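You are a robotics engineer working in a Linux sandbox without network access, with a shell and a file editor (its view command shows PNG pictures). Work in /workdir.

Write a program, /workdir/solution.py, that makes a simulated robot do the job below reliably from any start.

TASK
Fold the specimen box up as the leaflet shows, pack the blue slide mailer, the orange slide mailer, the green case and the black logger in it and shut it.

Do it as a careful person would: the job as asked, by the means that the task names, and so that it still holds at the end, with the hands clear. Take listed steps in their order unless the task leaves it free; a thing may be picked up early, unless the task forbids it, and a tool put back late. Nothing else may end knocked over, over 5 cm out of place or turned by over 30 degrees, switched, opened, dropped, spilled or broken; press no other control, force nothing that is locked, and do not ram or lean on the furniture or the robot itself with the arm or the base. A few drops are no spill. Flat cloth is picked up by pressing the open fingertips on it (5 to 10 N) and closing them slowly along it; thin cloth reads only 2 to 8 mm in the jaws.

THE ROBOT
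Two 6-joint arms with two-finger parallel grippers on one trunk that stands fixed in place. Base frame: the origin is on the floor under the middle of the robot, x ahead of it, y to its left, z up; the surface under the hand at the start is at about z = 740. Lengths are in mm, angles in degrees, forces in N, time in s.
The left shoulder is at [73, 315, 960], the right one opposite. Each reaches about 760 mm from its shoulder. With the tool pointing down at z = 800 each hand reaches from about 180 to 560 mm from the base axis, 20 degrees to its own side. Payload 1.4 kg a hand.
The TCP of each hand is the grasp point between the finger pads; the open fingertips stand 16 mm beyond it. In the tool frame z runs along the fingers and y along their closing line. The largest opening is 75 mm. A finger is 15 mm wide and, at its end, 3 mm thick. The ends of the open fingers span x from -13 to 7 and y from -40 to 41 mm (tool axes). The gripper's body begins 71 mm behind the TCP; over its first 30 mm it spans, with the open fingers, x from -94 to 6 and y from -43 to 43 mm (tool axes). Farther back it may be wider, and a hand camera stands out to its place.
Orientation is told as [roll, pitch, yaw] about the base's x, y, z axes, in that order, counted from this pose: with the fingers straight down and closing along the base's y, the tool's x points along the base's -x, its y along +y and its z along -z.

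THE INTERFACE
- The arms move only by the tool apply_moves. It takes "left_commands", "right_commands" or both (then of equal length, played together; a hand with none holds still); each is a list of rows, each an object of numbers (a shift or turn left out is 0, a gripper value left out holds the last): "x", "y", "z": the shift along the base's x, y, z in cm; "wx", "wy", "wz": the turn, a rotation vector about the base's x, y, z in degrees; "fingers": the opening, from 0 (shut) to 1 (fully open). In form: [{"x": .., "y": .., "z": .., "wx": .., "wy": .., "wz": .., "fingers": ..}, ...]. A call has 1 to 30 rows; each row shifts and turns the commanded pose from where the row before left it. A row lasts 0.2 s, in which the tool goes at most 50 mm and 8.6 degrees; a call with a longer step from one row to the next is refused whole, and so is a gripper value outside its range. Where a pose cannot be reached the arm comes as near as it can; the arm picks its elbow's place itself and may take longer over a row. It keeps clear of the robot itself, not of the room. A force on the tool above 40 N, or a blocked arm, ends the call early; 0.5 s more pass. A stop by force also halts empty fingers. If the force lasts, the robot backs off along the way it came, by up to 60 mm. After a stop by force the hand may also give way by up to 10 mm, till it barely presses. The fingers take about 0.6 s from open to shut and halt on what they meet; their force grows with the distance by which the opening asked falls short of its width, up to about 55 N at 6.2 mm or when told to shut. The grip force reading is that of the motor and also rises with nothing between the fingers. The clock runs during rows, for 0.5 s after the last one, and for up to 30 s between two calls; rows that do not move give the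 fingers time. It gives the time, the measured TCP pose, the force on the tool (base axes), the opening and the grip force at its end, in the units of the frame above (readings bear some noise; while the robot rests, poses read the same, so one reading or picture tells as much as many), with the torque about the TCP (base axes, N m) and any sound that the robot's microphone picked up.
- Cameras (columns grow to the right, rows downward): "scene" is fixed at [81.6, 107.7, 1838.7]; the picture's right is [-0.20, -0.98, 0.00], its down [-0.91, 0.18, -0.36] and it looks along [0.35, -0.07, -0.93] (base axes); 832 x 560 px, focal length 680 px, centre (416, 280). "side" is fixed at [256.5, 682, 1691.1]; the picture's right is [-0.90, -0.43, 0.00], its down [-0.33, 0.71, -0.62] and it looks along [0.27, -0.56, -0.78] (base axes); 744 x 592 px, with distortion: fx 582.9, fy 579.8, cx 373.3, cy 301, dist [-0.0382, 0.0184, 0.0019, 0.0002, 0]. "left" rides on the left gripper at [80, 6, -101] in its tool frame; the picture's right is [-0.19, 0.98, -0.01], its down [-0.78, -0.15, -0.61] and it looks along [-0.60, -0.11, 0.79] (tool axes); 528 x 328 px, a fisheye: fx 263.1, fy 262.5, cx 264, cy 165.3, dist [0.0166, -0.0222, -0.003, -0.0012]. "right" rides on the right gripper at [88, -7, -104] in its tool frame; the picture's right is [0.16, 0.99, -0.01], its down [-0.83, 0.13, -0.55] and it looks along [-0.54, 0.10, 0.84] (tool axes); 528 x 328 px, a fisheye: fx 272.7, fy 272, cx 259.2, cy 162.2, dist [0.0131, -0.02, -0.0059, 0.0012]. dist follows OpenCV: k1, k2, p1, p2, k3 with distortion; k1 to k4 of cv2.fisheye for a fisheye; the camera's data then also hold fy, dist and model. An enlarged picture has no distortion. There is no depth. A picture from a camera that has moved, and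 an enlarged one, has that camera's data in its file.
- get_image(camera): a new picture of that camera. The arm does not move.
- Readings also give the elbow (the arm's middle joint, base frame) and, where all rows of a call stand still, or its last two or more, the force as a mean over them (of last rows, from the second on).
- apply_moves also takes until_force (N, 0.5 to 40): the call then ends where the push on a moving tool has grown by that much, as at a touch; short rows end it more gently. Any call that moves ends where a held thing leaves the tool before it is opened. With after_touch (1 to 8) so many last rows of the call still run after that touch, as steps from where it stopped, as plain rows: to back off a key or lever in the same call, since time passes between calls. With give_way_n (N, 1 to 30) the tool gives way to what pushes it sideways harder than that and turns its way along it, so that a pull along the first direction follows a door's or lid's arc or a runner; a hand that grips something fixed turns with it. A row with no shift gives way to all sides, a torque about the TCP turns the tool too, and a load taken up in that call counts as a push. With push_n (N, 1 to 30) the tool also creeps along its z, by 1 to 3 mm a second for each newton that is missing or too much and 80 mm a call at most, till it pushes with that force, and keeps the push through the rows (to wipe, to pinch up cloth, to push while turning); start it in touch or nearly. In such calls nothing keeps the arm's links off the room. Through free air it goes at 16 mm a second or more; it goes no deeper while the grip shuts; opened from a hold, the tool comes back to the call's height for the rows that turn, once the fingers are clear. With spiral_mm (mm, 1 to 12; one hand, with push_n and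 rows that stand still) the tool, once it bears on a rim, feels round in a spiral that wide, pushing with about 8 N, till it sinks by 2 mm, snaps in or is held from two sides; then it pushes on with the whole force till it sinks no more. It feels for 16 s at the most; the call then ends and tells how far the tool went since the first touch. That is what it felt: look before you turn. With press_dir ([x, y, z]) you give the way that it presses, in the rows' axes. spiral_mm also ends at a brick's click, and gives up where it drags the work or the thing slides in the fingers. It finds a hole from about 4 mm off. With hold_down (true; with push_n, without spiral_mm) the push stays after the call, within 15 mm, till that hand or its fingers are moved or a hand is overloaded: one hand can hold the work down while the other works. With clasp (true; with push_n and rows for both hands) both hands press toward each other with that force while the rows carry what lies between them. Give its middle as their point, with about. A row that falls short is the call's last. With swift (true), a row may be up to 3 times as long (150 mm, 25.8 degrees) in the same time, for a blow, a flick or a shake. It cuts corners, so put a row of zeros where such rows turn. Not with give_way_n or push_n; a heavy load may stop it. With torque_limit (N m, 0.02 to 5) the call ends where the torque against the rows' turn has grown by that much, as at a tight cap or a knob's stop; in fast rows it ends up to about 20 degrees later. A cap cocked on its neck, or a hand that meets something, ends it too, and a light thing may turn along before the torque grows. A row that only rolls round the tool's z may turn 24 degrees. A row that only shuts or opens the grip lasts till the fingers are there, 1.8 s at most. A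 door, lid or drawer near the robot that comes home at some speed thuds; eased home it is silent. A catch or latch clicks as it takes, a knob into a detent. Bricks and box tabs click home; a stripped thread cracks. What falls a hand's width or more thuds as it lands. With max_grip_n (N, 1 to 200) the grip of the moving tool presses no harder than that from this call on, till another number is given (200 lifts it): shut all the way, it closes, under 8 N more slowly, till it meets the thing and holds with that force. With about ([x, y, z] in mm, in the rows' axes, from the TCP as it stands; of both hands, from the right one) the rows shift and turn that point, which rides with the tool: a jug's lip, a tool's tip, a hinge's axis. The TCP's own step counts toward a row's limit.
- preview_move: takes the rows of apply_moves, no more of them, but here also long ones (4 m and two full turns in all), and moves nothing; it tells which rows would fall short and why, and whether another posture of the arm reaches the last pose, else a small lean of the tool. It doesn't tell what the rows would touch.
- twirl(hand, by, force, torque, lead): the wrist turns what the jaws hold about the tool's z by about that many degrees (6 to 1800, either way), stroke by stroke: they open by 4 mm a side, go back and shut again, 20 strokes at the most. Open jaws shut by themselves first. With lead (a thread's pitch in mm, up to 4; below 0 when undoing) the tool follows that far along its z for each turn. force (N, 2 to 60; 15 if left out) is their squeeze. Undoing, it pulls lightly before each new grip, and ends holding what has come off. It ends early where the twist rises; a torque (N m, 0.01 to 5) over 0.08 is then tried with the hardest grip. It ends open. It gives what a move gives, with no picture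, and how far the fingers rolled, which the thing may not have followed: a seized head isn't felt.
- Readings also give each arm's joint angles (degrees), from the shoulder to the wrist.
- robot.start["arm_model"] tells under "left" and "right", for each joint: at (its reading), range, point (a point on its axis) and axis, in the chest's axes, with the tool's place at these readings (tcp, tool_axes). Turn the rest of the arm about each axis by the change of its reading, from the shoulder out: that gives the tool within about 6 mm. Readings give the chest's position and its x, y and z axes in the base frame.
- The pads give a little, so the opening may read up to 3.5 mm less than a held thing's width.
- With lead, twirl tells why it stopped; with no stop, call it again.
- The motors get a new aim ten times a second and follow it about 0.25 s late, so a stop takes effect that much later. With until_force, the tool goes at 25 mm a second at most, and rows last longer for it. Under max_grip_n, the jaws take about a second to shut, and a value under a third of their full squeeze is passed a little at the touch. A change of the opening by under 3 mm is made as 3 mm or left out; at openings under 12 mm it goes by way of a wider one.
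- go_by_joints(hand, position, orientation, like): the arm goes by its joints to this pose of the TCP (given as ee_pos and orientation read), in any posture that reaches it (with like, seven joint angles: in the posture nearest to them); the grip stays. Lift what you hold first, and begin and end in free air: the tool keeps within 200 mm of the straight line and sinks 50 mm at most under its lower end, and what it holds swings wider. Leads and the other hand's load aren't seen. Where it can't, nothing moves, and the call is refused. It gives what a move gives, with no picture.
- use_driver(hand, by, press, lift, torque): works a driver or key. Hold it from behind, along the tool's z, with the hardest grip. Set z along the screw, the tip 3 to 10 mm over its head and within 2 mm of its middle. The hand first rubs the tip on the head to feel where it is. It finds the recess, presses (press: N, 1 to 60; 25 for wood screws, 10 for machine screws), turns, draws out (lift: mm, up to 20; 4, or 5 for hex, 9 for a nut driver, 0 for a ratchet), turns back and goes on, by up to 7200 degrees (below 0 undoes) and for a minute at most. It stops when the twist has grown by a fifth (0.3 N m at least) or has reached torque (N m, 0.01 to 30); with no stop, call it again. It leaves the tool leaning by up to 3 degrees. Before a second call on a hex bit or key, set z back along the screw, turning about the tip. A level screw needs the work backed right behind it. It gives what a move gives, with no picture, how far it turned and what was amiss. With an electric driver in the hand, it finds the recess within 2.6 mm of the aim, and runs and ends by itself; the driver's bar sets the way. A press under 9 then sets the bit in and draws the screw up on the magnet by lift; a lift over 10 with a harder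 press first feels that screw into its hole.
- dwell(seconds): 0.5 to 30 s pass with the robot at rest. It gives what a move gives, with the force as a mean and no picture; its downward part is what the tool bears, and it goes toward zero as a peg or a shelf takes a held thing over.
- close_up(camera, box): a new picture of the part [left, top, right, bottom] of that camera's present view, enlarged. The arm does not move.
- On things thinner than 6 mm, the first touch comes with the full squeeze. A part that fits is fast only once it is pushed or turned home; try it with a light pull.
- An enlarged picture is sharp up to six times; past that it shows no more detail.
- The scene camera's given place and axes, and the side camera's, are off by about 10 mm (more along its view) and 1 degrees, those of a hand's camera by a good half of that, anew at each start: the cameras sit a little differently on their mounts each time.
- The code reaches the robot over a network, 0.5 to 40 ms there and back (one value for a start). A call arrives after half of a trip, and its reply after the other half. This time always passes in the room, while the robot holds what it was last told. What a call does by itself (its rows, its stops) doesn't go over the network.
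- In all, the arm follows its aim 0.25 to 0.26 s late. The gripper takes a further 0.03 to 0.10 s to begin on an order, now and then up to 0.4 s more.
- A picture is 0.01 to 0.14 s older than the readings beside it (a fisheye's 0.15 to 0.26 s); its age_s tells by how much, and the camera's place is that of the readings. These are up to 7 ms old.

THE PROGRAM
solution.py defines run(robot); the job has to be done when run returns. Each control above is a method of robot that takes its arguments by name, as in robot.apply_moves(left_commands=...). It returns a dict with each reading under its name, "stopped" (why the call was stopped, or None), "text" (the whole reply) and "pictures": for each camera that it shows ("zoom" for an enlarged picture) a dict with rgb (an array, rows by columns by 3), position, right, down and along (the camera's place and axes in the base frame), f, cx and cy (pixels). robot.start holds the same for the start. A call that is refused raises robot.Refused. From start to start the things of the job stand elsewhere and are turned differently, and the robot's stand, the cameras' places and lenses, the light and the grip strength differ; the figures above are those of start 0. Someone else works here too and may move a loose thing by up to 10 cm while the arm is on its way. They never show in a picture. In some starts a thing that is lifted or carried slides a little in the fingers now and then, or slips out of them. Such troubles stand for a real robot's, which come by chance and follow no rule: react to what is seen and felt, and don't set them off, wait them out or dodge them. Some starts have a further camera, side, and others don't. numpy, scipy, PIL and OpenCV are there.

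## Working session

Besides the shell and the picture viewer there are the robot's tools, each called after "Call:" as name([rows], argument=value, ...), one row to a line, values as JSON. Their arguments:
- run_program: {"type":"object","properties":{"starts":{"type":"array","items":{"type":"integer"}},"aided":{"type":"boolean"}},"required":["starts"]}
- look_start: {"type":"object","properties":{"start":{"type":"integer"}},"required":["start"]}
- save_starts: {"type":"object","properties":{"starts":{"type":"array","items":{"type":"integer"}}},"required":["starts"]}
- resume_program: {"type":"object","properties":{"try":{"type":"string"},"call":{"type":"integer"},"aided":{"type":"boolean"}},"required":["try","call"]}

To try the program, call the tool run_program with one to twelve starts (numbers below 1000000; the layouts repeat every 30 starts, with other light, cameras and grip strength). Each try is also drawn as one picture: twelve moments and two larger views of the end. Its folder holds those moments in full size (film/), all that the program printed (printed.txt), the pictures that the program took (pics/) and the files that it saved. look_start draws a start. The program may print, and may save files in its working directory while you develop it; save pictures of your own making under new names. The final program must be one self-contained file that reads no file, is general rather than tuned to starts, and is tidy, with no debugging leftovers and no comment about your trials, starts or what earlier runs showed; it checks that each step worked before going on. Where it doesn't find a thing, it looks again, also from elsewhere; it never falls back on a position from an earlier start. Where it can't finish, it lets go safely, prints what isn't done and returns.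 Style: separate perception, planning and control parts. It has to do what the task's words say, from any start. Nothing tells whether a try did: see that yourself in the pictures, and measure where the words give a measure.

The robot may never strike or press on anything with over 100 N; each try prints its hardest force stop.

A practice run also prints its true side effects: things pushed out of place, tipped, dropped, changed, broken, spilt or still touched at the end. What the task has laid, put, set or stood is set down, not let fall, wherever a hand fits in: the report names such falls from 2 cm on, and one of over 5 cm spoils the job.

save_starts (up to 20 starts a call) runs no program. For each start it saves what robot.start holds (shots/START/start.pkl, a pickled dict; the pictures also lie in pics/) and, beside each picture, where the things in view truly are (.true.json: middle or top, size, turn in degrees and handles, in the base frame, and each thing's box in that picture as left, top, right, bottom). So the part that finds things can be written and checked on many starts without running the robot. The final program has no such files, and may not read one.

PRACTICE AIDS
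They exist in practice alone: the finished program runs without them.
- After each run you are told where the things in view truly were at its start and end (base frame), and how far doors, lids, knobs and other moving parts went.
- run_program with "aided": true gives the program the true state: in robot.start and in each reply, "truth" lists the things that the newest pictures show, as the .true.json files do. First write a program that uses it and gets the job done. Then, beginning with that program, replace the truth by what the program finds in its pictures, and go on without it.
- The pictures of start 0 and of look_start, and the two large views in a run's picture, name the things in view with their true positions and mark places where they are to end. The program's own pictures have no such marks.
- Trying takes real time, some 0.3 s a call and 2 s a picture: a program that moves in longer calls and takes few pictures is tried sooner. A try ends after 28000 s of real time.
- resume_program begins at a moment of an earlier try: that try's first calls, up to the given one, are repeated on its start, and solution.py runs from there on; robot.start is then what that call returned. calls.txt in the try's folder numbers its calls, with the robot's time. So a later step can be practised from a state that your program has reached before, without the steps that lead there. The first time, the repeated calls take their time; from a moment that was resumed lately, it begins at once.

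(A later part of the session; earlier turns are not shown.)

Call:
run_program(starts=[901,902,904,905,907,909,910,912,914,918,921,926], aided=true)

```text
start 901: the program ran to its end; ended at 1446 s after 662 calls; force stops 0; side effects: none; picture: runs/052_start901/film.png
truly, at the start (base frame, mm): specimen box middle [484.0, 71.0, 736.0], turned -3.0 degrees; blue slide mailer middle [579.0, 525.0, 743.0], turned 86.0 degrees; specimen box inside top [484.0, 73.0, 737.0], turned -3.0 degrees; orange slide mailer middle [480.0, -222.0, 743.0], turned 102.0 degrees; green case middle [533.0, 467.0, 743.0], turned 109.0 degrees; black logger middle [365.0, 497.0, 743.0], turned 113.0 degrees; specimen box inner wall middle [474.0, -93.0, 736.0], turned to -0.0 degrees (shut 90.0, open 0.0); specimen box wall top middle [476.0, -64.0, 736.0], turned to -0.0 degrees (shut 90.0, open 0.0); specimen box left lid wing middle [390.0, 290.0, 736.0], turned to 0.0 degrees (shut 90.0, open 0.0); specimen box front wall middle [478.0, -36.0, 736.0], turned to -0.0 degrees (shut 90.0, open 0.0); specimen box left front ear middle [361.0, -29.0, 736.0], turned to -0.0 degrees (shut 90.0, open 0.0); specimen box lid flap middle [502.0, 378.0, 736.0], turned to 0.0 degrees (shut 90.0, open 0.0)
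truly, at the end (base frame, mm): specimen box middle [409.0, 12.0, 736.0], turned 1.0 degrees; blue slide mailer middle [429.0, 42.0, 746.0], turned -179.0 degrees; specimen box inside top [409.0, 13.0, 737.0], turned 1.0 degrees; orange slide mailer middle [429.0, -7.0, 746.0], turned -179.0 degrees; green case middle [358.0, 42.0, 746.0], turned -179.0 degrees; black logger middle [358.0, -14.0, 746.0], turned 91.0 degrees; specimen box left back ear middle [344.0, 89.0, 762.0], turned to 89.4 degrees (shut 90.0, open 0.0); specimen box back wall middle [407.0, 94.0, 761.0], turned to 87.5 degrees (shut 90.0, open 0.0); specimen box left front ear middle [348.0, -68.0, 762.0], turned to 89.6 degrees (shut 90.0, open 0.0); specimen box wall top middle [410.0, -67.0, 787.0], turned to 80.2 degrees (shut 90.0, open 0.0); specimen box front wall middle [410.0, -70.0, 761.0], turned to 89.5 degrees (shut 90.0, open 0.0); specimen box right back ear middle [471.0, 91.0, 762.0], turned to 89.4 degrees (shut 90.0, open 0.0); specimen box inner wall middle [410.0, -63.0, 763.0], turned to 98.9 degrees (shut 90.0, open 0.0); specimen box lid flap middle [410.0, -59.0, 764.0], turned to 86.8 degrees (shut 90.0, open 0.0); specimen box left lid wing middle [322.0, 14.0, 766.0], turned to 89.4 degrees (shut 90.0, open 0.0)
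truly, parts that move: specimen box inner wall turns from 90 (shut) to 0 (open) degrees: -0 at the start, -0 to 108.9 on the way, 98.9 at the end; specimen box wall top turns from 90 (shut) to 0 (open) degrees: -0 at the start, -0.1 to 98.2 on the way, 80.2 at the end; specimen box left lid wing turns from 90 (shut) to 0 (open) degrees: 0 at the start, 0 to 150.8 on the way, 89.4 at the end; specimen box front wall turns from 90 (shut) to 0 (open) degrees: -0 at the start, -0.6 to 90.5 on the way, 89.5 at the end; specimen box left front ear turns from 90 (shut) to 0 (open) degrees: -0 at the start, -24.5 to 156.8 on the way, 89.6 at the end; specimen box lid flap turns from 90 (shut) to 0 (open) degrees: 0 at the start, -15 to 101.5 on the way, 86.8 at the end; specimen box left back ear turns from 90 (shut) to 0 (open) degrees: 0 at the start, -24.8 to 157.5 on the way, 89.4 at the end; specimen box left side turns from 90 (shut) to 0 (open) degrees: 0 at the start, -0.4 to 146.5 on the way, 89.4 at the end

start 902: the program ran to its end; ended at 1339 s after 591 calls; force stops 0; side effects: none; picture: runs/052_start902/film.png
truly, at the start (base frame, mm): specimen box middle [507.0, 16.0, 734.0], turned 15.0 degrees; blue slide mailer middle [467.0, 414.0, 742.0], turned -83.0 degrees; specimen box inside top [506.0, 17.0, 735.0], turned 15.0 degrees; orange slide mailer middle [644.0, 323.0, 742.0], turned 130.0 degrees; green case middle [719.0, -351.0, 741.0], turned -70.0 degrees; black logger middle [735.0, 429.0, 740.0], turned -14.0 degrees; specimen box left side middle [394.0, -15.0, 734.0], turned to -0.0 degrees (shut 90.0, open 0.0); specimen box left back ear middle [366.0, 88.0, 734.0], turned to 0.0 degrees (shut 90.0, open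 0.0); specimen box left front ear middle [422.0, -119.0, 734.0], turned to -0.0 degrees (shut 90.0, open 0.0); specimen box left lid wing middle [348.0, 193.0, 734.0], turned to 0.0 degrees (shut 90.0, open 0.0); specimen box back wall middle [479.0, 119.0, 734.0], turned to -0.0 degrees (shut 90.0, open 0.0); specimen box lid flap middle [426.0, 312.0, 734.0], turned to 0.0 degrees (shut 90.0, open 0.0); specimen box front wall middle [535.0, -88.0, 734.0], turned to -0.0 degrees (shut 90.0, open 0.0); specimen box wall top middle [543.0, -116.0, 734.0], turned to -0.0 degrees (shut 90.0, open 0.0); specimen box inner wall middle [550.0, -143.0, 734.0], turned to -0.0 degrees (shut 90.0, open 0.0); specimen box lid middle [452.0, 218.0, 734.0], turned to -0.0 degrees (shut 90.0, open 0.0)
truly, at the end (base frame, mm): specimen box middle [467.0, -4.0, 734.0], turned 0.0 degrees; blue slide mailer middle [485.0, 28.0, 745.0], turned 0.0 degrees; specimen box inside top [467.0, -2.0, 735.0], turned 0.0 degrees; orange slide mailer middle [507.0, -32.0, 753.0], turned 180.0 degrees; green case middle [410.0, 25.0, 744.0], turned 0.0 degrees; black logger middle [449.0, -28.0, 743.0], turned -90.0 degrees; specimen box left front ear middle [404.0, -82.0, 759.0], turned to 89.6 degrees (shut 90.0, open 0.0); specimen box left back ear middle [404.0, 75.0, 759.0], turned to 89.7 degrees (shut 90.0, open 0.0); specimen box wall top middle [466.0, -82.0, 785.0], turned to 83.8 degrees (shut 90.0, open 0.0); specimen box back wall middle [467.0, 79.0, 759.0], turned to 87.7 degrees (shut 90.0, open 0.0); specimen box front wall middle [466.0, -86.0, 759.0], turned to 89.5 degrees (shut 90.0, open 0.0); specimen box inner wall middle [466.0, -79.0, 760.0], turned to 96.6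 degrees (shut 90.0, open 0.0); specimen box lid flap middle [466.0, -75.0, 757.0], turned to 83.4 degrees (shut 90.0, open 0.0)
truly, parts that move: specimen box left side turns from 90 (shut) to 0 (open) degrees: -0 at the start, -0.7 to 145.9 on the way, 89.7 at the end; specimen box left back ear turns from 90 (shut) to 0 (open) degrees: 0 at the start, -23 to 157.6 on the way, 89.7 at the end; specimen box left front ear turns from 90 (shut) to 0 (open) degrees: -0 at the start, -22.7 to 156.3 on the way, 89.6 at the end; specimen box left lid wing turns from 90 (shut) to 0 (open) degrees: 0 at the start, 0 to 153.7 on the way, 90.5 at the end; specimen box back wall turns from 90 (shut) to 0 (open) degrees: -0 at the start, -10 to 90.5 on the way, 87.7 at the end; specimen box lid flap turns from 90 (shut) to 0 (open) degrees: 0 at the start, -19.2 to 103.6 on the way, 83.4 at the end; specimen box front wall turns from 90 (shut) to 0 (open) degrees: -0 at the start, -1.2 to 90.5 on the way, 89.5 at the end; specimen box wall top turns from 90 (shut) to 0 (open) degrees: -0 at the start, -0 to 98.2 on the way, 83.8 at the end

start 904: the simulator could not run this start; take another

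start 905: the program ran to its end; ended at 1571 s after 694 calls; force stops 0; side effects: none; picture: runs/052_start905/film.png
truly, at the start (base frame, mm): specimen box middle [503.0, 62.0, 739.0], turned 167.0 degrees; blue slide mailer middle [657.0, 304.0, 746.0], turned 134.0 degrees; specimen box inside top [503.0, 61.0, 740.0], turned 167.0 degrees; orange slide mailer middle [435.0, 378.0, 746.0], turned -79.0 degrees; green case middle [325.0, 122.0, 746.0], turned 68.0 degrees; black logger middle [485.0, -367.0, 746.0], turned -21.0 degrees; specimen box right lid wing middle [350.0, -119.0, 739.0], turned to 0.0 degrees (shut 90.0, open 0.0); specimen box right back ear middle [364.0, -14.0, 739.0], turned to 0.0 degrees (shut 90.0, open 0.0); specimen box right front ear middle [414.0, 194.0, 739.0], turned to -0.0 degrees (shut 90.0, open 0.0); specimen box right side middle [389.0, 90.0, 739.0], turned to 0.0 degrees (shut 90.0, open 0.0); specimen box lid middle [454.0, -141.0, 739.0], turned to 0.0 degrees (shut 90.0, open 0.0); specimen box back wall middle [478.0, -42.0, 739.0], turned to -0.0 degrees (shut 90.0, open 0.0); specimen box lid flap middle [432.0, -236.0, 739.0], turned to 0.0 degrees (shut 90.0, open 0.0); specimen box front wall middle [528.0, 167.0, 739.0], turned to -0.0 degrees (shut 90.0, open 0.0); specimen box wall top middle [535.0, 195.0, 739.0], turned to -0.0 degrees (shut 90.0, open 0.0); specimen box inner wall middle [541.0, 223.0, 739.0], turned to -0.0 degrees (shut 90.0, open 0.0)
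truly, at the end (base frame, mm): specimen box middle [407.0, -16.0, 739.0], turned 174.0 degrees; blue slide mailer middle [426.0, -51.0, 749.0], turned 174.0 degrees; specimen box inside top [406.0, -18.0, 740.0], turned 174.0 degrees; orange slide mailer middle [429.0, 3.0, 749.0], turned -6.0 degrees; green case middle [352.0, -45.0, 749.0], turned 174.0 degrees; black logger middle [357.0, 14.0, 749.0], turned 84.0 degrees; specimen box right back ear middle [336.0, -88.0, 765.0], turned to 89.5 degrees (shut 90.0, open 0.0); specimen box back wall middle [398.0, -99.0, 765.0], turned to 87.7 degrees (shut 90.0, open 0.0); specimen box right front ear middle [353.0, 68.0, 765.0], turned to 89.6 degrees (shut 90.0, open 0.0); specimen box left back ear middle [461.0, -101.0, 765.0], turned to 89.5 degrees (shut 90.0, open 0.0); specimen box wall top middle [415.0, 62.0, 790.0], turned to 81.9 degrees (shut 90.0, open 0.0); specimen box front wall middle [415.0, 65.0, 765.0], turned to 89.5 degrees (shut 90.0, open 0.0); specimen box inner wall middle [414.0, 58.0, 766.0], turned to 97.2 degrees (shut 90.0, open 0.0); specimen box lid flap middle [414.0, 53.0, 762.0], turned to 84.9 degrees (shut 90.0, open 0.0)
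truly, parts that move: specimen box right lid wing turns from 90 (shut) to 0 (open) degrees: 0 at the start, 0 to 150.4 on the way, 89 at the end; specimen box right back ear turns from 90 (shut) to 0 (open) degrees: 0 at the start, -22.7 to 157.9 on the way, 89.5 at the end; specimen box right front ear turns from 90 (shut) to 0 (open) degrees: -0 at the start, -22.4 to 156.7 on the way, 89.6 at the end; specimen box right side turns from 90 (shut) to 0 (open) degrees: 0 at the start, 0 to 145.8 on the way, 89.8 at the end; specimen box lid turns from 90 (shut) to 0 (open) degrees: 0 at the start, -2.6 to 94.8 on the way, 94.8 at the end; specimen box back wall turns from 90 (shut) to 0 (open) degrees: -0 at the start, -12.2 to 90.5 on the way, 87.7 at the end; specimen box lid flap turns from 90 (shut) to 0 (open) degrees: 0 at the start, -14.6 to 101.6 on the way, 84.9 at the end; specimen box front wall turns from 90 (shut) to 0 (open) degrees: -0 at the start, -0.5 to 90.5 on the way, 89.5 at the end

start 907: the program ran to its end; ended at 1382 s after 590 calls; force stops 0; side effects: none; picture: runs/052_start907/film.png
truly, at the start (base frame, mm): specimen box middle [412.0, 131.0, 737.0], turned 143.0 degrees; blue slide mailer middle [508.0, 516.0, 744.0], turned 87.0 degrees; specimen box inside top [411.0, 130.0, 738.0], turned 143.0 degrees; orange slide mailer middle [390.0, -275.0, 744.0], turned 88.0 degrees; green case middle [589.0, 402.0, 745.0], turned 19.0 degrees; black logger middle [341.0, 456.0, 744.0], turned 32.0 degrees; specimen box lid middle [285.0, -36.0, 737.0], turned to -0.0 degrees (shut 90.0, open 0.0); specimen box right lid wing middle [198.0, 26.0, 737.0], turned to 0.0 degrees (shut 90.0, open 0.0); specimen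 box back wall middle [347.0, 45.0, 737.0], turned to -0.0 degrees (shut 90.0, open 0.0); specimen box right back ear middle [254.0, 116.0, 737.0], turned to 0.0 degrees (shut 90.0, open 0.0); specimen box right front ear middle [383.0, 287.0, 737.0], turned to -0.0 degrees (shut 90.0, open 0.0); specimen box lid flap middle [227.0, -114.0, 737.0], turned to 0.0 degrees (shut 90.0, open 0.0); specimen box left lid wing middle [368.0, -103.0, 737.0], turned to 0.0 degrees (shut 90.0, open 0.0); specimen box right side middle [318.0, 202.0, 737.0], turned to 0.0 degrees (shut 90.0, open 0.0); specimen box left back ear middle [440.0, -25.0, 737.0], turned to 0.0 degrees (shut 90.0, open 0.0); specimen box wall top middle [494.0, 240.0, 737.0], turned to -0.0 degrees (shut 90.0, open 0.0)
truly, at the end (base frame, mm): specimen box middle [400.0, 0.0, 737.0], turned -179.0 degrees; blue slide mailer middle [417.0, -31.0, 747.0], turned -1.0 degrees; specimen box inside top [400.0, -2.0, 738.0], turned -179.0 degrees; orange slide mailer middle [422.0, 25.0, 747.0], turned -180.0 degrees; green case middle [345.0, -27.0, 748.0], turned 1.0 degrees; black logger middle [349.0, 25.0, 747.0], turned -89.0 degrees; specimen box right back ear middle [337.0, -79.0, 763.0], turned to 89.5 degrees (shut 90.0, open 0.0); specimen box right front ear middle [337.0, 78.0, 763.0], turned to 89.6 degrees (shut 90.0, open 0.0); specimen box wall top middle [399.0, 78.0, 789.0], turned to 79.6 degrees (shut 90.0, open 0.0); specimen box back wall middle [401.0, -83.0, 763.0], turned to 87.3 degrees (shut 90.0, open 0.0); specimen box front wall middle [399.0, 82.0, 763.0], turned to 89.5 degrees (shut 90.0, open 0.0); specimen box lid flap middle [399.0, 70.0, 776.0], turned to 89.6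 degrees (shut 90.0, open 0.0); specimen box inner wall middle [399.0, 74.0, 764.0], turned to 99.5 degrees (shut 90.0, open 0.0); specimen box left back ear middle [464.0, -78.0, 763.0], turned to 89.5 degrees (shut 90.0, open 0.0); specimen box left front ear middle [462.0, 79.0, 763.0], turned to 89.6 degrees (shut 90.0, open 0.0)
truly, parts that move: specimen box lid turns from 90 (shut) to 0 (open) degrees: -0 at the start, -1.6 to 89.4 on the way, 89.4 at the end; specimen box right lid wing turns from 90 (shut) to 0 (open) degrees: 0 at the start, 0 to 153.1 on the way, 90.7 at the end; specimen box back wall turns from 90 (shut) to 0 (open) degrees: -0 at the start, -11.1 to 90.4 on the way, 87.3 at the end; specimen box right back ear turns from 90 (shut) to 0 (open) degrees: 0 at the start, -25.6 to 158 on the way, 89.5 at the end; specimen box right front ear turns from 90 (shut) to 0 (open) degrees: -0 at the start, -25.2 to 156.7 on the way, 89.6 at the end; specimen box lid flap turns from 90 (shut) to 0 (open) degrees: 0 at the start, -21.7 to 102 on the way, 89.6 at the end; specimen box left lid wing turns from 90 (shut) to 0 (open) degrees: 0 at the start, 0 to 153.8 on the way, 90.9 at the end; specimen box right side turns from 90 (shut) to 0 (open) degrees: 0 at the start, -0.1 to 146.8 on the way, 88.9 at the end

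start 909: the program did not end by itself; ended at 131 s after 77 calls; force stops 0; side effects: none; picture: runs/052_start909/film.png
truly, at the start (base frame, mm): specimen box middle [489.0, 86.0, 733.0], turned -157.0 degrees; blue slide mailer middle [647.0, 315.0, 741.0], turned 13.0 degrees; specimen box inside top [490.0, 84.0, 735.0], turned -157.0 degrees; orange slide mailer middle [614.0, 506.0, 741.0], turned 4.0 degrees; green case middle [433.0, -190.0, 741.0], turned -13.0 degrees; black logger middle [480.0, 394.0, 741.0], turned -153.0 degrees; specimen box right lid wing middle [475.0, -151.0, 733.0], turned to 0.0 degrees (shut 90.0, open 0.0); specimen box lid flap middle [611.0, -196.0, 733.0], turned to 0.0 degrees (shut 90.0, open 0.0); specimen box lid middle [572.0, -106.0, 733.0], turned to 0.0 degrees (shut 90.0, open 0.0); specimen box right back ear middle [424.0, -58.0, 733.0], turned to 0.0 degrees (shut 90.0, open 0.0)
truly, at the end (base frame, mm): specimen box middle [489.0, 86.0, 733.0], turned -157.0 degrees; blue slide mailer middle [647.0, 315.0, 741.0], turned 13.0 degrees; specimen box inside top [490.0, 84.0, 735.0], turned -157.0 degrees; orange slide mailer middle [614.0, 506.0, 741.0], turned 4.0 degrees; green case middle [433.0, -190.0, 741.0], turned -13.0 degrees; black logger middle [480.0, 394.0, 741.0], turned -153.0 degrees; specimen box right back ear middle [424.0, -58.0, 733.0], turned to 0.0 degrees (shut 90.0, open 0.0); specimen box back wall middle [532.0, -13.0, 733.0], turned to -0.0 degrees (shut 90.0, open 0.0); specimen box right lid wing middle [475.0, -151.0, 733.0], turned to 0.0 degrees (shut 90.0, open 0.0); specimen box lid middle [572.0, -106.0, 733.0], turned to 0.0 degrees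 (shut 90.0, open 0.0); specimen box right side middle [382.0, 40.0, 733.0], turned to 0.0 degrees (shut 90.0, open 0.0); specimen box left back ear middle [639.0, 34.0, 733.0], turned to 0.0 degrees (shut 90.0, open 0.0); specimen box lid flap middle [611.0, -196.0, 733.0], turned to 0.0 degrees (shut 90.0, open 0.0); specimen box left lid wing middle [671.0, -67.0, 733.0], turned to 0.0 degrees (shut 90.0, open 0.0); specimen box left side middle [597.0, 132.0, 733.0], turned to 0.0 degrees (shut 90.0, open 0.0); specimen box right front ear middle [339.0, 138.0, 733.0], turned to -0.0 degrees (shut 90.0, open 0.0)
truly, parts that move: specimen box right lid wing turns from 90 (shut) to 0 (open) degrees: 0 at the start, 0 to 0 on the way, 0 at the end; specimen box lid flap turns from 90 (shut) to 0 (open) degrees: 0 at the start, 0 to 0 on the way, 0 at the end; specimen box lid turns from 90 (shut) to 0 (open) degrees: 0 at the start, 0 to 0 on the way, 0 at the end; specimen box right back ear turns from 90 (shut) to 0 (open) degrees: 0 at the start, 0 to 0 on the way, 0 at the end; specimen box right front ear turns from 90 (shut) to 0 (open) degrees: -0 at the start, -0 to -0 on the way, -0 at the end; specimen box right side turns from 90 (shut) to 0 (open) degrees: 0 at the start, 0 to 0 on the way, 0 at the end; specimen box front wall turns from 90 (shut) to 0 (open) degrees: -0 at the start, -0 to -0 on the way, -0 at the end; specimen box wall top turns from 90 (shut) to 0 (open) degrees: -0 at the start, -0 to -0 on the way, -0 at the end

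start 910: the program ran to its end; ended at 1458 s after 658 calls; force stops 0; side effects: none; picture: runs/052_start910/film.png
truly, at the start (base frame, mm): specimen box middle [550.0, 119.0, 736.0], turned 163.0 degrees; blue slide mailer middle [552.0, 377.0, 744.0], turned -25.0 degrees; specimen box inside top [549.0, 117.0, 737.0], turned 163.0 degrees; orange slide mailer middle [414.0, 265.0, 744.0], turned -117.0 degrees; green case middle [502.0, -289.0, 743.0], turned -5.0 degrees; black logger middle [701.0, 517.0, 743.0], turned -123.0 degrees; specimen box right lid wing middle [385.0, -53.0, 736.0], turned to 0.0 degrees (shut 90.0, open 0.0); specimen box right back ear middle [406.0, 51.0, 736.0], turned to 0.0 degrees (shut 90.0, open 0.0); specimen box lid middle [488.0, -81.0, 736.0], turned to 0.0 degrees (shut 90.0, open 0.0); specimen box right side middle [438.0, 154.0, 736.0], turned to 0.0 degrees (shut 90.0, open 0.0); specimen box back wall middle [518.0, 16.0, 736.0], turned to -0.0 degrees (shut 90.0, open 0.0); specimen box lid flap middle [459.0, -174.0, 736.0], turned to 0.0 degrees (shut 90.0, open 0.0); specimen box left lid wing middle [589.0, -116.0, 736.0], turned to 0.0 degrees (shut 90.0, open 0.0); specimen box right front ear middle [470.0, 256.0, 736.0], turned to -0.0 degrees (shut 90.0, open 0.0); specimen box left back ear middle [630.0, -18.0, 736.0], turned to 0.0 degrees (shut 90.0, open 0.0)
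truly, at the end (base frame, mm): specimen box middle [416.0, 78.0, 736.0], turned 175.0 degrees; blue slide mailer middle [440.0, 46.0, 747.0], turned -4.0 degrees; specimen box inside top [416.0, 76.0, 737.0], turned 175.0 degrees; orange slide mailer middle [441.0, 102.0, 747.0], turned -7.0 degrees; green case middle [366.0, 51.0, 746.0], turned -4.0 degrees; black logger middle [365.0, 117.0, 753.0], turned 89.0 degrees; specimen box right front ear middle [360.0, 161.0, 762.0], turned to 89.6 degrees (shut 90.0, open 0.0); specimen box wall top middle [422.0, 156.0, 788.0], turned to 81.1 degrees (shut 90.0, open 0.0); specimen box front wall middle [423.0, 159.0, 762.0], turned to 89.5 degrees (shut 90.0, open 0.0); specimen box inner wall middle [422.0, 152.0, 763.0], turned to 98.0 degrees (shut 90.0, open 0.0); specimen box lid flap middle [422.0, 148.0, 759.0], turned to 84.9 degrees (shut 90.0, open 0.0); specimen box right side middle [325.0, 85.0, 762.0], turned to 89.8 degrees (shut 90.0, open 0.0); specimen box left front ear middle [484.0, 151.0, 762.0], turned to 89.6 degrees (shut 90.0, open 0.0); specimen box right lid wing middle [329.0, 80.0, 764.0], turned to 89.8 degrees (shut 90.0, open 0.0); specimen box lid middle [415.0, 71.0, 784.0], turned to 94.8 degrees (shut 90.0, open 0.0)
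truly, parts that move: specimen box right lid wing turns from 90 (shut) to 0 (open) degrees: 0 at the start, 0 to 153.1 on the way, 89.8 at the end; specimen box right back ear turns from 90 (shut) to 0 (open) degrees: 0 at the start, -23 to 158.3 on the way, 89.5 at the end; specimen box lid turns from 90 (shut) to 0 (open) degrees: 0 at the start, -1.8 to 94.8 on the way, 94.8 at the end; specimen box right side turns from 90 (shut) to 0 (open) degrees: 0 at the start, -1.9 to 145.9 on the way, 89.8 at the end; specimen box back wall turns from 90 (shut) to 0 (open) degrees: -0 at the start, -11.8 to 90.5 on the way, 87.7 at the end; specimen box lid flap turns from 90 (shut) to 0 (open) degrees: 0 at the start, -22 to 109.6 on the way, 84.9 at the end; specimen box left lid wing turns from 90 (shut) to 0 (open) degrees: 0 at the start, 0 to 154.5 on the way, 90.4 at the end; specimen box right front ear turns from 90 (shut) to 0 (open) degrees: -0 at the start, -22.6 to 156.8 on the way, 89.6 at the end

start 912: the program ran to its end; ended at 1515 s after 681 calls; force stops 0; side effects: none; picture: runs/052_start912/film.png
truly, at the start (base frame, mm): specimen box middle [451.0, 144.0, 735.0], turned 8.0 degrees; blue slide mailer middle [399.0, -141.0, 743.0], turned -2.0 degrees; specimen box inside top [450.0, 145.0, 736.0], turned 8.0 degrees; orange slide mailer middle [352.0, 561.0, 743.0], turned 134.0 degrees; green case middle [585.0, 462.0, 742.0], turned -133.0 degrees; black logger middle [593.0, 306.0, 742.0], turned -53.0 degrees; specimen box left lid wing middle [315.0, 339.0, 735.0], turned to 0.0 degrees (shut 90.0, open 0.0); specimen box left front ear middle [350.0, 21.0, 735.0], turned to -0.0 degrees (shut 90.0, open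 0.0); specimen box left back ear middle [320.0, 233.0, 735.0], turned to 0.0 degrees (shut 90.0, open 0.0); specimen box lid middle [421.0, 351.0, 735.0], turned to 0.0 degrees (shut 90.0, open 0.0); specimen box left side middle [335.0, 127.0, 735.0], turned to 0.0 degrees (shut 90.0, open 0.0); specimen box back wall middle [435.0, 250.0, 735.0], turned to -0.0 degrees (shut 90.0, open 0.0); specimen box lid flap middle [407.0, 447.0, 735.0], turned to 0.0 degrees (shut 90.0, open 0.0); specimen box wall top middle [470.0, 9.0, 735.0], turned to -0.0 degrees (shut 90.0, open 0.0); specimen box front wall middle [466.0, 38.0, 735.0], turned to -0.0 degrees (shut 90.0, open 0.0); specimen box inner wall middle [474.0, -19.0, 735.0], turned to -0.0 degrees (shut 90.0, open 0.0)
truly, at the end (base frame, mm): specimen box middle [394.0, 25.0, 735.0], turned 2.0 degrees; blue slide mailer middle [415.0, 88.0, 746.0], turned 0.0 degrees; specimen box inside top [394.0, 27.0, 736.0], turned 2.0 degrees; orange slide mailer middle [437.0, 58.0, 746.0], turned -178.0 degrees; green case middle [341.0, 56.0, 745.0], turned -177.0 degrees; black logger middle [386.0, 2.0, 745.0], turned -86.0 degrees; specimen box left back ear middle [328.0, 101.0, 760.0], turned to 89.5 degrees (shut 90.0, open 0.0); specimen box back wall middle [391.0, 108.0, 760.0], turned to 87.6 degrees (shut 90.0, open 0.0); specimen box left front ear middle [335.0, -55.0, 760.0], turned to 89.6 degrees (shut 90.0, open 0.0); specimen box wall top middle [397.0, -53.0, 786.0], turned to 83.9 degrees (shut 90.0, open 0.0); specimen box right back ear middle [455.0, 106.0, 760.0], turned to 89.5 degrees (shut 90.0, open 0.0); specimen box front wall middle [398.0, -56.0, 760.0], turned to 89.5 degrees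 (shut 90.0, open 0.0); specimen box inner wall middle [397.0, -49.0, 761.0], turned to 95.3 degrees (shut 90.0, open 0.0); specimen box lid flap middle [397.0, -45.0, 758.0], turned to 84.9 degrees (shut 90.0, open 0.0); specimen box left lid wing middle [307.0, 27.0, 762.0], turned to 88.0 degrees (shut 90.0, open 0.0); specimen box left side middle [303.0, 22.0, 760.0], turned to 89.7 degrees (shut 90.0, open 0.0)
truly, parts that move: specimen box left lid wing turns from 90 (shut) to 0 (open) degrees: 0 at the start, 0 to 147.3 on the way, 88 at the end; specimen box left front ear turns from 90 (shut) to 0 (open) degrees: -0 at the start, -24.7 to 156.9 on the way, 89.6 at the end; specimen box left back ear turns from 90 (shut) to 0 (open) degrees: 0 at the start, -25.1 to 157.6 on the way, 89.5 at the end; specimen box lid turns from 90 (shut) to 0 (open) degrees: 0 at the start, -1.8 to 94.9 on the way, 94.8 at the end; specimen box left side turns from 90 (shut) to 0 (open) degrees: 0 at the start, 0 to 146.6 on the way, 89.7 at the end; specimen box back wall turns from 90 (shut) to 0 (open) degrees: -0 at the start, -11.5 to 90.5 on the way, 87.6 at the end; specimen box lid flap turns from 90 (shut) to 0 (open) degrees: 0 at the start, -15.7 to 101.4 on the way, 84.9 at the end; specimen box wall top turns from 90 (shut) to 0 (open) degrees: -0 at the start, -0.1 to 98.2 on the way, 83.9 at the end

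start 914: the program ran to its end; ended at 1605 s after 739 calls; force stops 0; side effects: none; picture: runs/052_start914/film.png
truly, at the start (base frame, mm): specimen box middle [523.0, 47.0, 732.0], turned 124.0 degrees; blue slide mailer middle [703.0, 249.0, 740.0], turned 71.0 degrees; specimen box inside top [522.0, 46.0, 734.0], turned 124.0 degrees; orange slide mailer middle [642.0, 340.0, 740.0], turned 14.0 degrees; green case middle [495.0, 277.0, 740.0], turned 109.0 degrees; black logger middle [585.0, -337.0, 740.0], turned -23.0 degrees; specimen box lid flap middle [268.0, -124.0, 732.0], turned to -0.0 degrees (shut 90.0, open 0.0); specimen box lid middle [349.0, -70.0, 732.0], turned to -0.0 degrees (shut 90.0, open 0.0); specimen box right lid wing middle [287.0, 17.0, 732.0], turned to 0.0 degrees (shut 90.0, open 0.0); specimen box right side middle [458.0, 144.0, 732.0], turned to 0.0 degrees (shut 90.0, open 0.0); specimen box right back ear middle [369.0, 84.0, 732.0], turned to 0.0 degrees (shut 90.0, open 0.0); specimen box left lid wing middle [406.0, -160.0, 732.0], turned to 0.0 degrees (shut 90.0, open 0.0); specimen box back wall middle [434.0, -13.0, 732.0], turned to -0.0 degrees (shut 90.0, open 0.0); specimen box right front ear middle [547.0, 204.0, 732.0], turned to -0.0 degrees (shut 90.0, open 0.0); specimen box left back ear middle [500.0, -110.0, 732.0], turned to 0.0 degrees (shut 90.0, open 0.0); specimen box front wall middle [612.0, 106.0, 732.0], turned to -0.0 degrees (shut 90.0, open 0.0)
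truly, at the end (base frame, mm): specimen box middle [477.0, -2.0, 732.0], turned 178.0 degrees; blue slide mailer middle [494.0, -35.0, 743.0], turned 178.0 degrees; specimen box inside top [477.0, -4.0, 734.0], turned 178.0 degrees; orange slide mailer middle [520.0, 12.0, 743.0], turned -1.0 degrees; green case middle [423.0, -32.0, 743.0], turned 179.0 degrees; black logger middle [463.0, 22.0, 743.0], turned -91.0 degrees; specimen box right back ear middle [412.0, -79.0, 758.0], turned to 89.5 degrees (shut 90.0, open 0.0); specimen box right front ear middle [417.0, 78.0, 758.0], turned to 89.6 degrees (shut 90.0, open 0.0); specimen box back wall middle [475.0, -85.0, 758.0], turned to 87.7 degrees (shut 90.0, open 0.0); specimen box wall top middle [479.0, 76.0, 784.0], turned to 84.6 degrees (shut 90.0, open 0.0)
truly, parts that move: specimen box lid flap turns from 90 (shut) to 0 (open) degrees: -0 at the start, -13.9 to 101.3 on the way, 84.8 at the end; specimen box lid turns from 90 (shut) to 0 (open) degrees: -0 at the start, -2.2 to 94.8 on the way, 94.8 at the end; specimen box right lid wing turns from 90 (shut) to 0 (open) degrees: 0 at the start, 0 to 149.4 on the way, 88.6 at the end; specimen box right side turns from 90 (shut) to 0 (open) degrees: 0 at the start, -1.7 to 146.1 on the way, 89.7 at the end; specimen box right back ear turns from 90 (shut) to 0 (open) degrees: 0 at the start, -23.6 to 158.7 on the way, 89.5 at the end; specimen box left lid wing turns from 90 (shut) to 0 (open) degrees: 0 at the start, 0 to 153.4 on the way, 90.4 at the end; specimen box back wall turns from 90 (shut) to 0 (open) degrees: -0 at the start, -13.5 to 90.5 on the way, 87.7 at the end; specimen box right front ear turns from 90 (shut) to 0 (open) degrees: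 -0 at the start, -23.2 to 156.1 on the way, 89.6 at the end

start 918: the program ran to its end; ended at 1362 s after 593 calls; force stops 0; side effects: none; picture: runs/052_start918/film.png
truly, at the start (base frame, mm): specimen box middle [440.0, 113.0, 738.0], turned 134.0 degrees; blue slide mailer middle [351.0, 520.0, 746.0], turned -63.0 degrees; specimen box inside top [439.0, 112.0, 739.0], turned 134.0 degrees; orange slide mailer middle [485.0, 451.0, 746.0], turned 73.0 degrees; green case middle [447.0, -242.0, 746.0], turned -8.0 degrees; black logger middle [605.0, 299.0, 745.0], turned 107.0 degrees; specimen box lid middle [291.0, -33.0, 738.0], turned to 0.0 degrees (shut 90.0, open 0.0); specimen box right lid wing middle [214.0, 41.0, 738.0], turned to 0.0 degrees (shut 90.0, open 0.0); specimen box back wall middle [364.0, 38.0, 738.0], turned to -0.0 degrees (shut 90.0, open 0.0); specimen box lid flap middle [221.0, -101.0, 738.0], turned to 0.0 degrees (shut 90.0, open 0.0); specimen box left lid wing middle [363.0, -112.0, 738.0], turned to 0.0 degrees (shut 90.0, open 0.0); specimen box right back ear middle [282.0, 122.0, 738.0], turned to 0.0 degrees (shut 90.0, open 0.0); specimen box left back ear middle [446.0, -45.0, 738.0], turned to 0.0 degrees (shut 90.0, open 0.0); specimen box right side middle [358.0, 197.0, 738.0], turned to 0.0 degrees (shut 90.0, open 0.0); specimen box right front ear middle [435.0, 272.0, 738.0], turned to -0.0 degrees (shut 90.0, open 0.0); specimen box left side middle [522.0, 29.0, 738.0], turned to 0.0 degrees (shut 90.0, open 0.0)
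truly, at the end (base frame, mm): specimen box middle [409.0, 0.0, 738.0], turned 180.0 degrees; blue slide mailer middle [427.0, -31.0, 749.0], turned 0.0 degrees; specimen box inside top [409.0, -1.0, 739.0], turned 180.0 degrees; orange slide mailer middle [428.0, 24.0, 749.0], turned 0.0 degrees; green case middle [358.0, -31.0, 749.0], turned 0.0 degrees; black logger middle [363.0, 28.0, 748.0], turned -89.0 degrees; specimen box right front ear middle [347.0, 79.0, 764.0], turned to 89.6 degrees (shut 90.0, open 0.0); specimen box right back ear middle [346.0, -78.0, 764.0], turned to 89.4 degrees (shut 90.0, open 0.0); specimen box wall top middle [409.0, 79.0, 789.0], turned to 80.0 degrees (shut 90.0, open 0.0); specimen box front wall middle [409.0, 82.0, 763.0], turned to 89.5 degrees (shut 90.0, open 0.0); specimen box lid flap middle [409.0, 70.0, 783.0], turned to 90.9 degrees (shut 90.0, open 0.0); specimen box back wall middle [409.0, -83.0, 763.0], turned to 87.1 degrees (shut 90.0, open 0.0); specimen box inner wall middle [409.0, 75.0, 765.0], turned to 99.1 degrees (shut 90.0, open 0.0); specimen box left front ear middle [472.0, 79.0, 764.0], turned to 89.6 degrees (shut 90.0, open 0.0); specimen box left back ear middle [473.0, -78.0, 764.0], turned to 89.4 degrees (shut 90.0, open 0.0)
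truly, parts that move: specimen box lid turns from 90 (shut) to 0 (open) degrees: 0 at the start, -2.5 to 87.2 on the way, 87.2 at the end; specimen box right lid wing turns from 90 (shut) to 0 (open) degrees: 0 at the start, 0 to 150.4 on the way, 89.2 at the end; specimen box back wall turns from 90 (shut) to 0 (open) degrees: -0 at the start, -9.7 to 89.1 on the way, 87.1 at the end; specimen box lid flap turns from 90 (shut) to 0 (open) degrees: 0 at the start, -13.3 to 102.9 on the way, 90.9 at the end; specimen box left lid wing turns from 90 (shut) to 0 (open) degrees: 0 at the start, 0 to 154.2 on the way, 91.1 at the end; specimen box right back ear turns from 90 (shut) to 0 (open) degrees: 0 at the start, -25 to 158.1 on the way, 89.4 at the end; specimen box left back ear turns from 90 (shut) to 0 (open) degrees: 0 at the start, -26.4 to 157.9 on the way, 89.4 at the end; specimen box right side turns from 90 (shut) to 0 (open) degrees: 0 at the start, -0.2 to 146.6 on the way, 88.8 at the end

start 921: the simulator could not run this start; take another

start 926: the program ran to its end; ended at 1312 s after 587 calls; force stops 0; side effects: none; picture: runs/052_start926/film.png
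truly, at the start (base frame, mm): specimen box middle [512.0, 73.0, 747.0], turned 151.0 degrees; blue slide mailer middle [447.0, 480.0, 755.0], turned -19.0 degrees; specimen box inside top [511.0, 72.0, 748.0], turned 151.0 degrees; orange slide mailer middle [611.0, -309.0, 755.0], turned 143.0 degrees; green case middle [492.0, 387.0, 755.0], turned 26.0 degrees; black logger middle [670.0, 359.0, 754.0], turned -84.0 degrees; specimen box right lid wing middle [316.0, -62.0, 747.0], turned to 0.0 degrees (shut 90.0, open 0.0); specimen box right back ear middle [358.0, 36.0, 747.0], turned to 0.0 degrees (shut 90.0, open 0.0); specimen box lid middle [411.0, -110.0, 747.0], turned to -0.0 degrees (shut 90.0, open 0.0); specimen box back wall middle [460.0, -21.0, 747.0], turned to -0.0 degrees (shut 90.0, open 0.0); specimen box right side middle [409.0, 129.0, 747.0], turned to 0.0 degrees (shut 90.0, open 0.0); specimen box lid flap middle [364.0, -196.0, 747.0], turned to 0.0 degrees (shut 90.0, open 0.0); specimen box left lid wing middle [503.0, -165.0, 747.0], turned to 0.0 degrees (shut 90.0, open 0.0); specimen box right front ear middle [460.0, 224.0, 747.0], turned to -0.0 degrees (shut 90.0, open 0.0); specimen box left back ear middle [563.0, -77.0, 747.0], turned to 0.0 degrees (shut 90.0, open 0.0); specimen box front wall middle [563.0, 167.0, 747.0], turned to -0.0 degrees (shut 90.0, open 0.0)
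truly, at the end (base frame, mm): specimen box middle [450.0, 2.0, 747.0], turned 179.0 degrees; blue slide mailer middle [467.0, -29.0, 758.0], turned -2.0 degrees; specimen box inside top [450.0, 0.0, 748.0], turned 179.0 degrees; orange slide mailer middle [469.0, 26.0, 758.0], turned 179.0 degrees; green case middle [399.0, -28.0, 758.0], turned -2.0 degrees; black logger middle [401.0, 30.0, 757.0], turned 88.0 degrees; specimen box right front ear middle [390.0, 82.0, 773.0], turned to 89.6 degrees (shut 90.0, open 0.0); specimen box right back ear middle [385.0, -75.0, 773.0], turned to 89.6 degrees (shut 90.0, open 0.0); specimen box wall top middle [452.0, 80.0, 798.0], turned to 83.1 degrees (shut 90.0, open 0.0); specimen box front wall middle [452.0, 84.0, 773.0], turned to 89.5 degrees (shut 90.0, open 0.0); specimen box back wall middle [448.0, -81.0, 773.0], turned to 87.6 degrees (shut 90.0, open 0.0); specimen box inner wall middle [452.0, 77.0, 774.0], turned to 96.0 degrees (shut 90.0, open 0.0); specimen box lid flap middle [452.0, 72.0, 775.0], turned to 86.6 degrees (shut 90.0, open 0.0)
truly, parts that move: specimen box right lid wing turns from 90 (shut) to 0 (open) degrees: 0 at the start, 0 to 149.6 on the way, 88.8 at the end; specimen box right back ear turns from 90 (shut) to 0 (open) degrees: 0 at the start, -23.3 to 158.1 on the way, 89.6 at the end; specimen box lid turns from 90 (shut) to 0 (open) degrees: -0 at the start, -1.9 to 93.1 on the way, 93.1 at the end; specimen box back wall turns from 90 (shut) to 0 (open) degrees: -0 at the start, -11.7 to 90.5 on the way, 87.6 at the end; specimen box right side turns from 90 (shut) to 0 (open) degrees: 0 at the start, -1 to 146 on the way, 89.4 at the end; specimen box lid flap turns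 from 90 (shut) to 0 (open) degrees: 0 at the start, -12.5 to 101.7 on the way, 86.6 at the end; specimen box left lid wing turns from 90 (shut) to 0 (open) degrees: 0 at the start, 0 to 154 on the way, 90.9 at the end; specimen box right front ear turns from 90 (shut) to 0 (open) degrees: -0 at the start, -22.9 to 156.7 on the way, 89.6 at the end
```

```bash
cd /workdir
ls -d runs/052*; for s in 909 904 921; do echo "-- $s"; ls runs/052_start$s 2>/dev/null | head -12 | tr '\n' ' '; tail -3 runs/052_start$s/out.txt runs/052_start$s/printed.txt runs/052_start$s/calls.txt 2>/dev/null| cut -c1-200; done; free -m; cat /sys/fs/cgroup/memory.max /sys/fs/cgroup/memory.peak /sys/fs/cgroup/memory.events 2>/dev/null; dmesg 2>/dev/null | tail -5
```

```text
runs/052_start901
runs/052_start902
runs/052_start904
runs/052_start905
runs/052_start907
runs/052_start909
runs/052_start910
runs/052_start912
runs/052_start914
runs/052_start918
runs/052_start921
runs/052_start926
-- 909
calls.txt film film.png out.txt pics printed.txt solution.py -- 904
out.txt pics printed.txt solution.py -- 921
out.txt pics printed.txt solution.py                total        used        free      shared  buff/cache   available
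Mem:            3984         333        3701          13         148        3651
Swap:              0           0           0
```

```bash
cd /workdir; for d in runs/052_*; do echo "-- ${d#runs/052_start} $(grep -c '' $d/out.txt) $(grep '^== 14' $d/out.txt | cut -d: -f2) $(tail -1 $d/out.txt | cut -c1-80)"; grep -E "^Trying|check:|Error|Trouble|ERR \[(-?[3-9]|-?[0-9]{2})|ERR \[-?[0-9]+ (-?[3-9]|-?[0-9]{2})" $d/out.txt | cut -c1-170; done
```

```text
-- 901 123  call 552 (2167s real) lib.Trouble: several tries did not work
Trying to bring the blank into reach: the right hand missed the orange slide mailer.
[193|441s|p68] see: 803/0.66 v3 ERR [1 -3] 0.4 tilt 1 moved [-5 0] 0 back=0!6 fs=41 ns=89 nfe=-12 nbe=-12
    raise Trouble('several tries did not work')
lib.Trouble: several tries did not work
-- 902 98  call 535 (2133s real) == DONE
-- 904 0  
-- 905 124  call 581 (2258s real) lib.Trouble: several tries did not work
Trying to pack the green case: a move ended early: stopped in row 11 (left hand): the held thing left the tool; the commanded pose is now the measured one.
    raise Trouble('several tries did not work')
lib.Trouble: several tries did not work
-- 907 101  call 539 (2211s real) == DONE
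[227|572s|p78] see: 1003/0.65 v3 ERR [2 -3] -0.9 tilt 4 back=0!4
-- 909 0  
-- 910 106  call 595 (2260s real) == DONE
[651|1451s|p229] see: 1047/0.33 v3 ERR [-5 -59] 0.7 tilt 0 moved [-14 19] -5 back=111? lid=69!95 flap=56!85
-- 912 121  call 562 (2214s real) lib.Trouble: several tries did not work
    raise Trouble('several tries did not work')
lib.Trouble: several tries did not work
-- 914 136  call 627 (2312s real) lib.Trouble: several tries did not work
Trying to pack the black logger: a move ended early: stopped in row 3 (right hand): the held thing left the tool; the commanded pose is now the measured one.
Trying to pack the black logger: a move ended early: stopped in row 4 (right hand): the held thing left the tool; the commanded pose is now the measured one.
Trying to pack the orange slide mailer: a move ended early: stopped in row 10 (left hand): the held thing left the tool; the commanded pose is now the measured one.
[736|1602s|p256] see: 629/0.73 v3 ERR [-3 -1] 0.7 tilt 0 moved [-1 -3] -2 back=89 lid=78? flap=81?
    raise Trouble('several tries did not work')
lib.Trouble: several tries did not work
-- 918 103  call 542 (2185s real) == DONE
[227|552s|p78] see: 1000/0.61 v3 ERR [-1 -4] 0.1 tilt 5 back=0!4
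-- 921 0  
-- 926 100  call 537 (2113s real) == DONE
```

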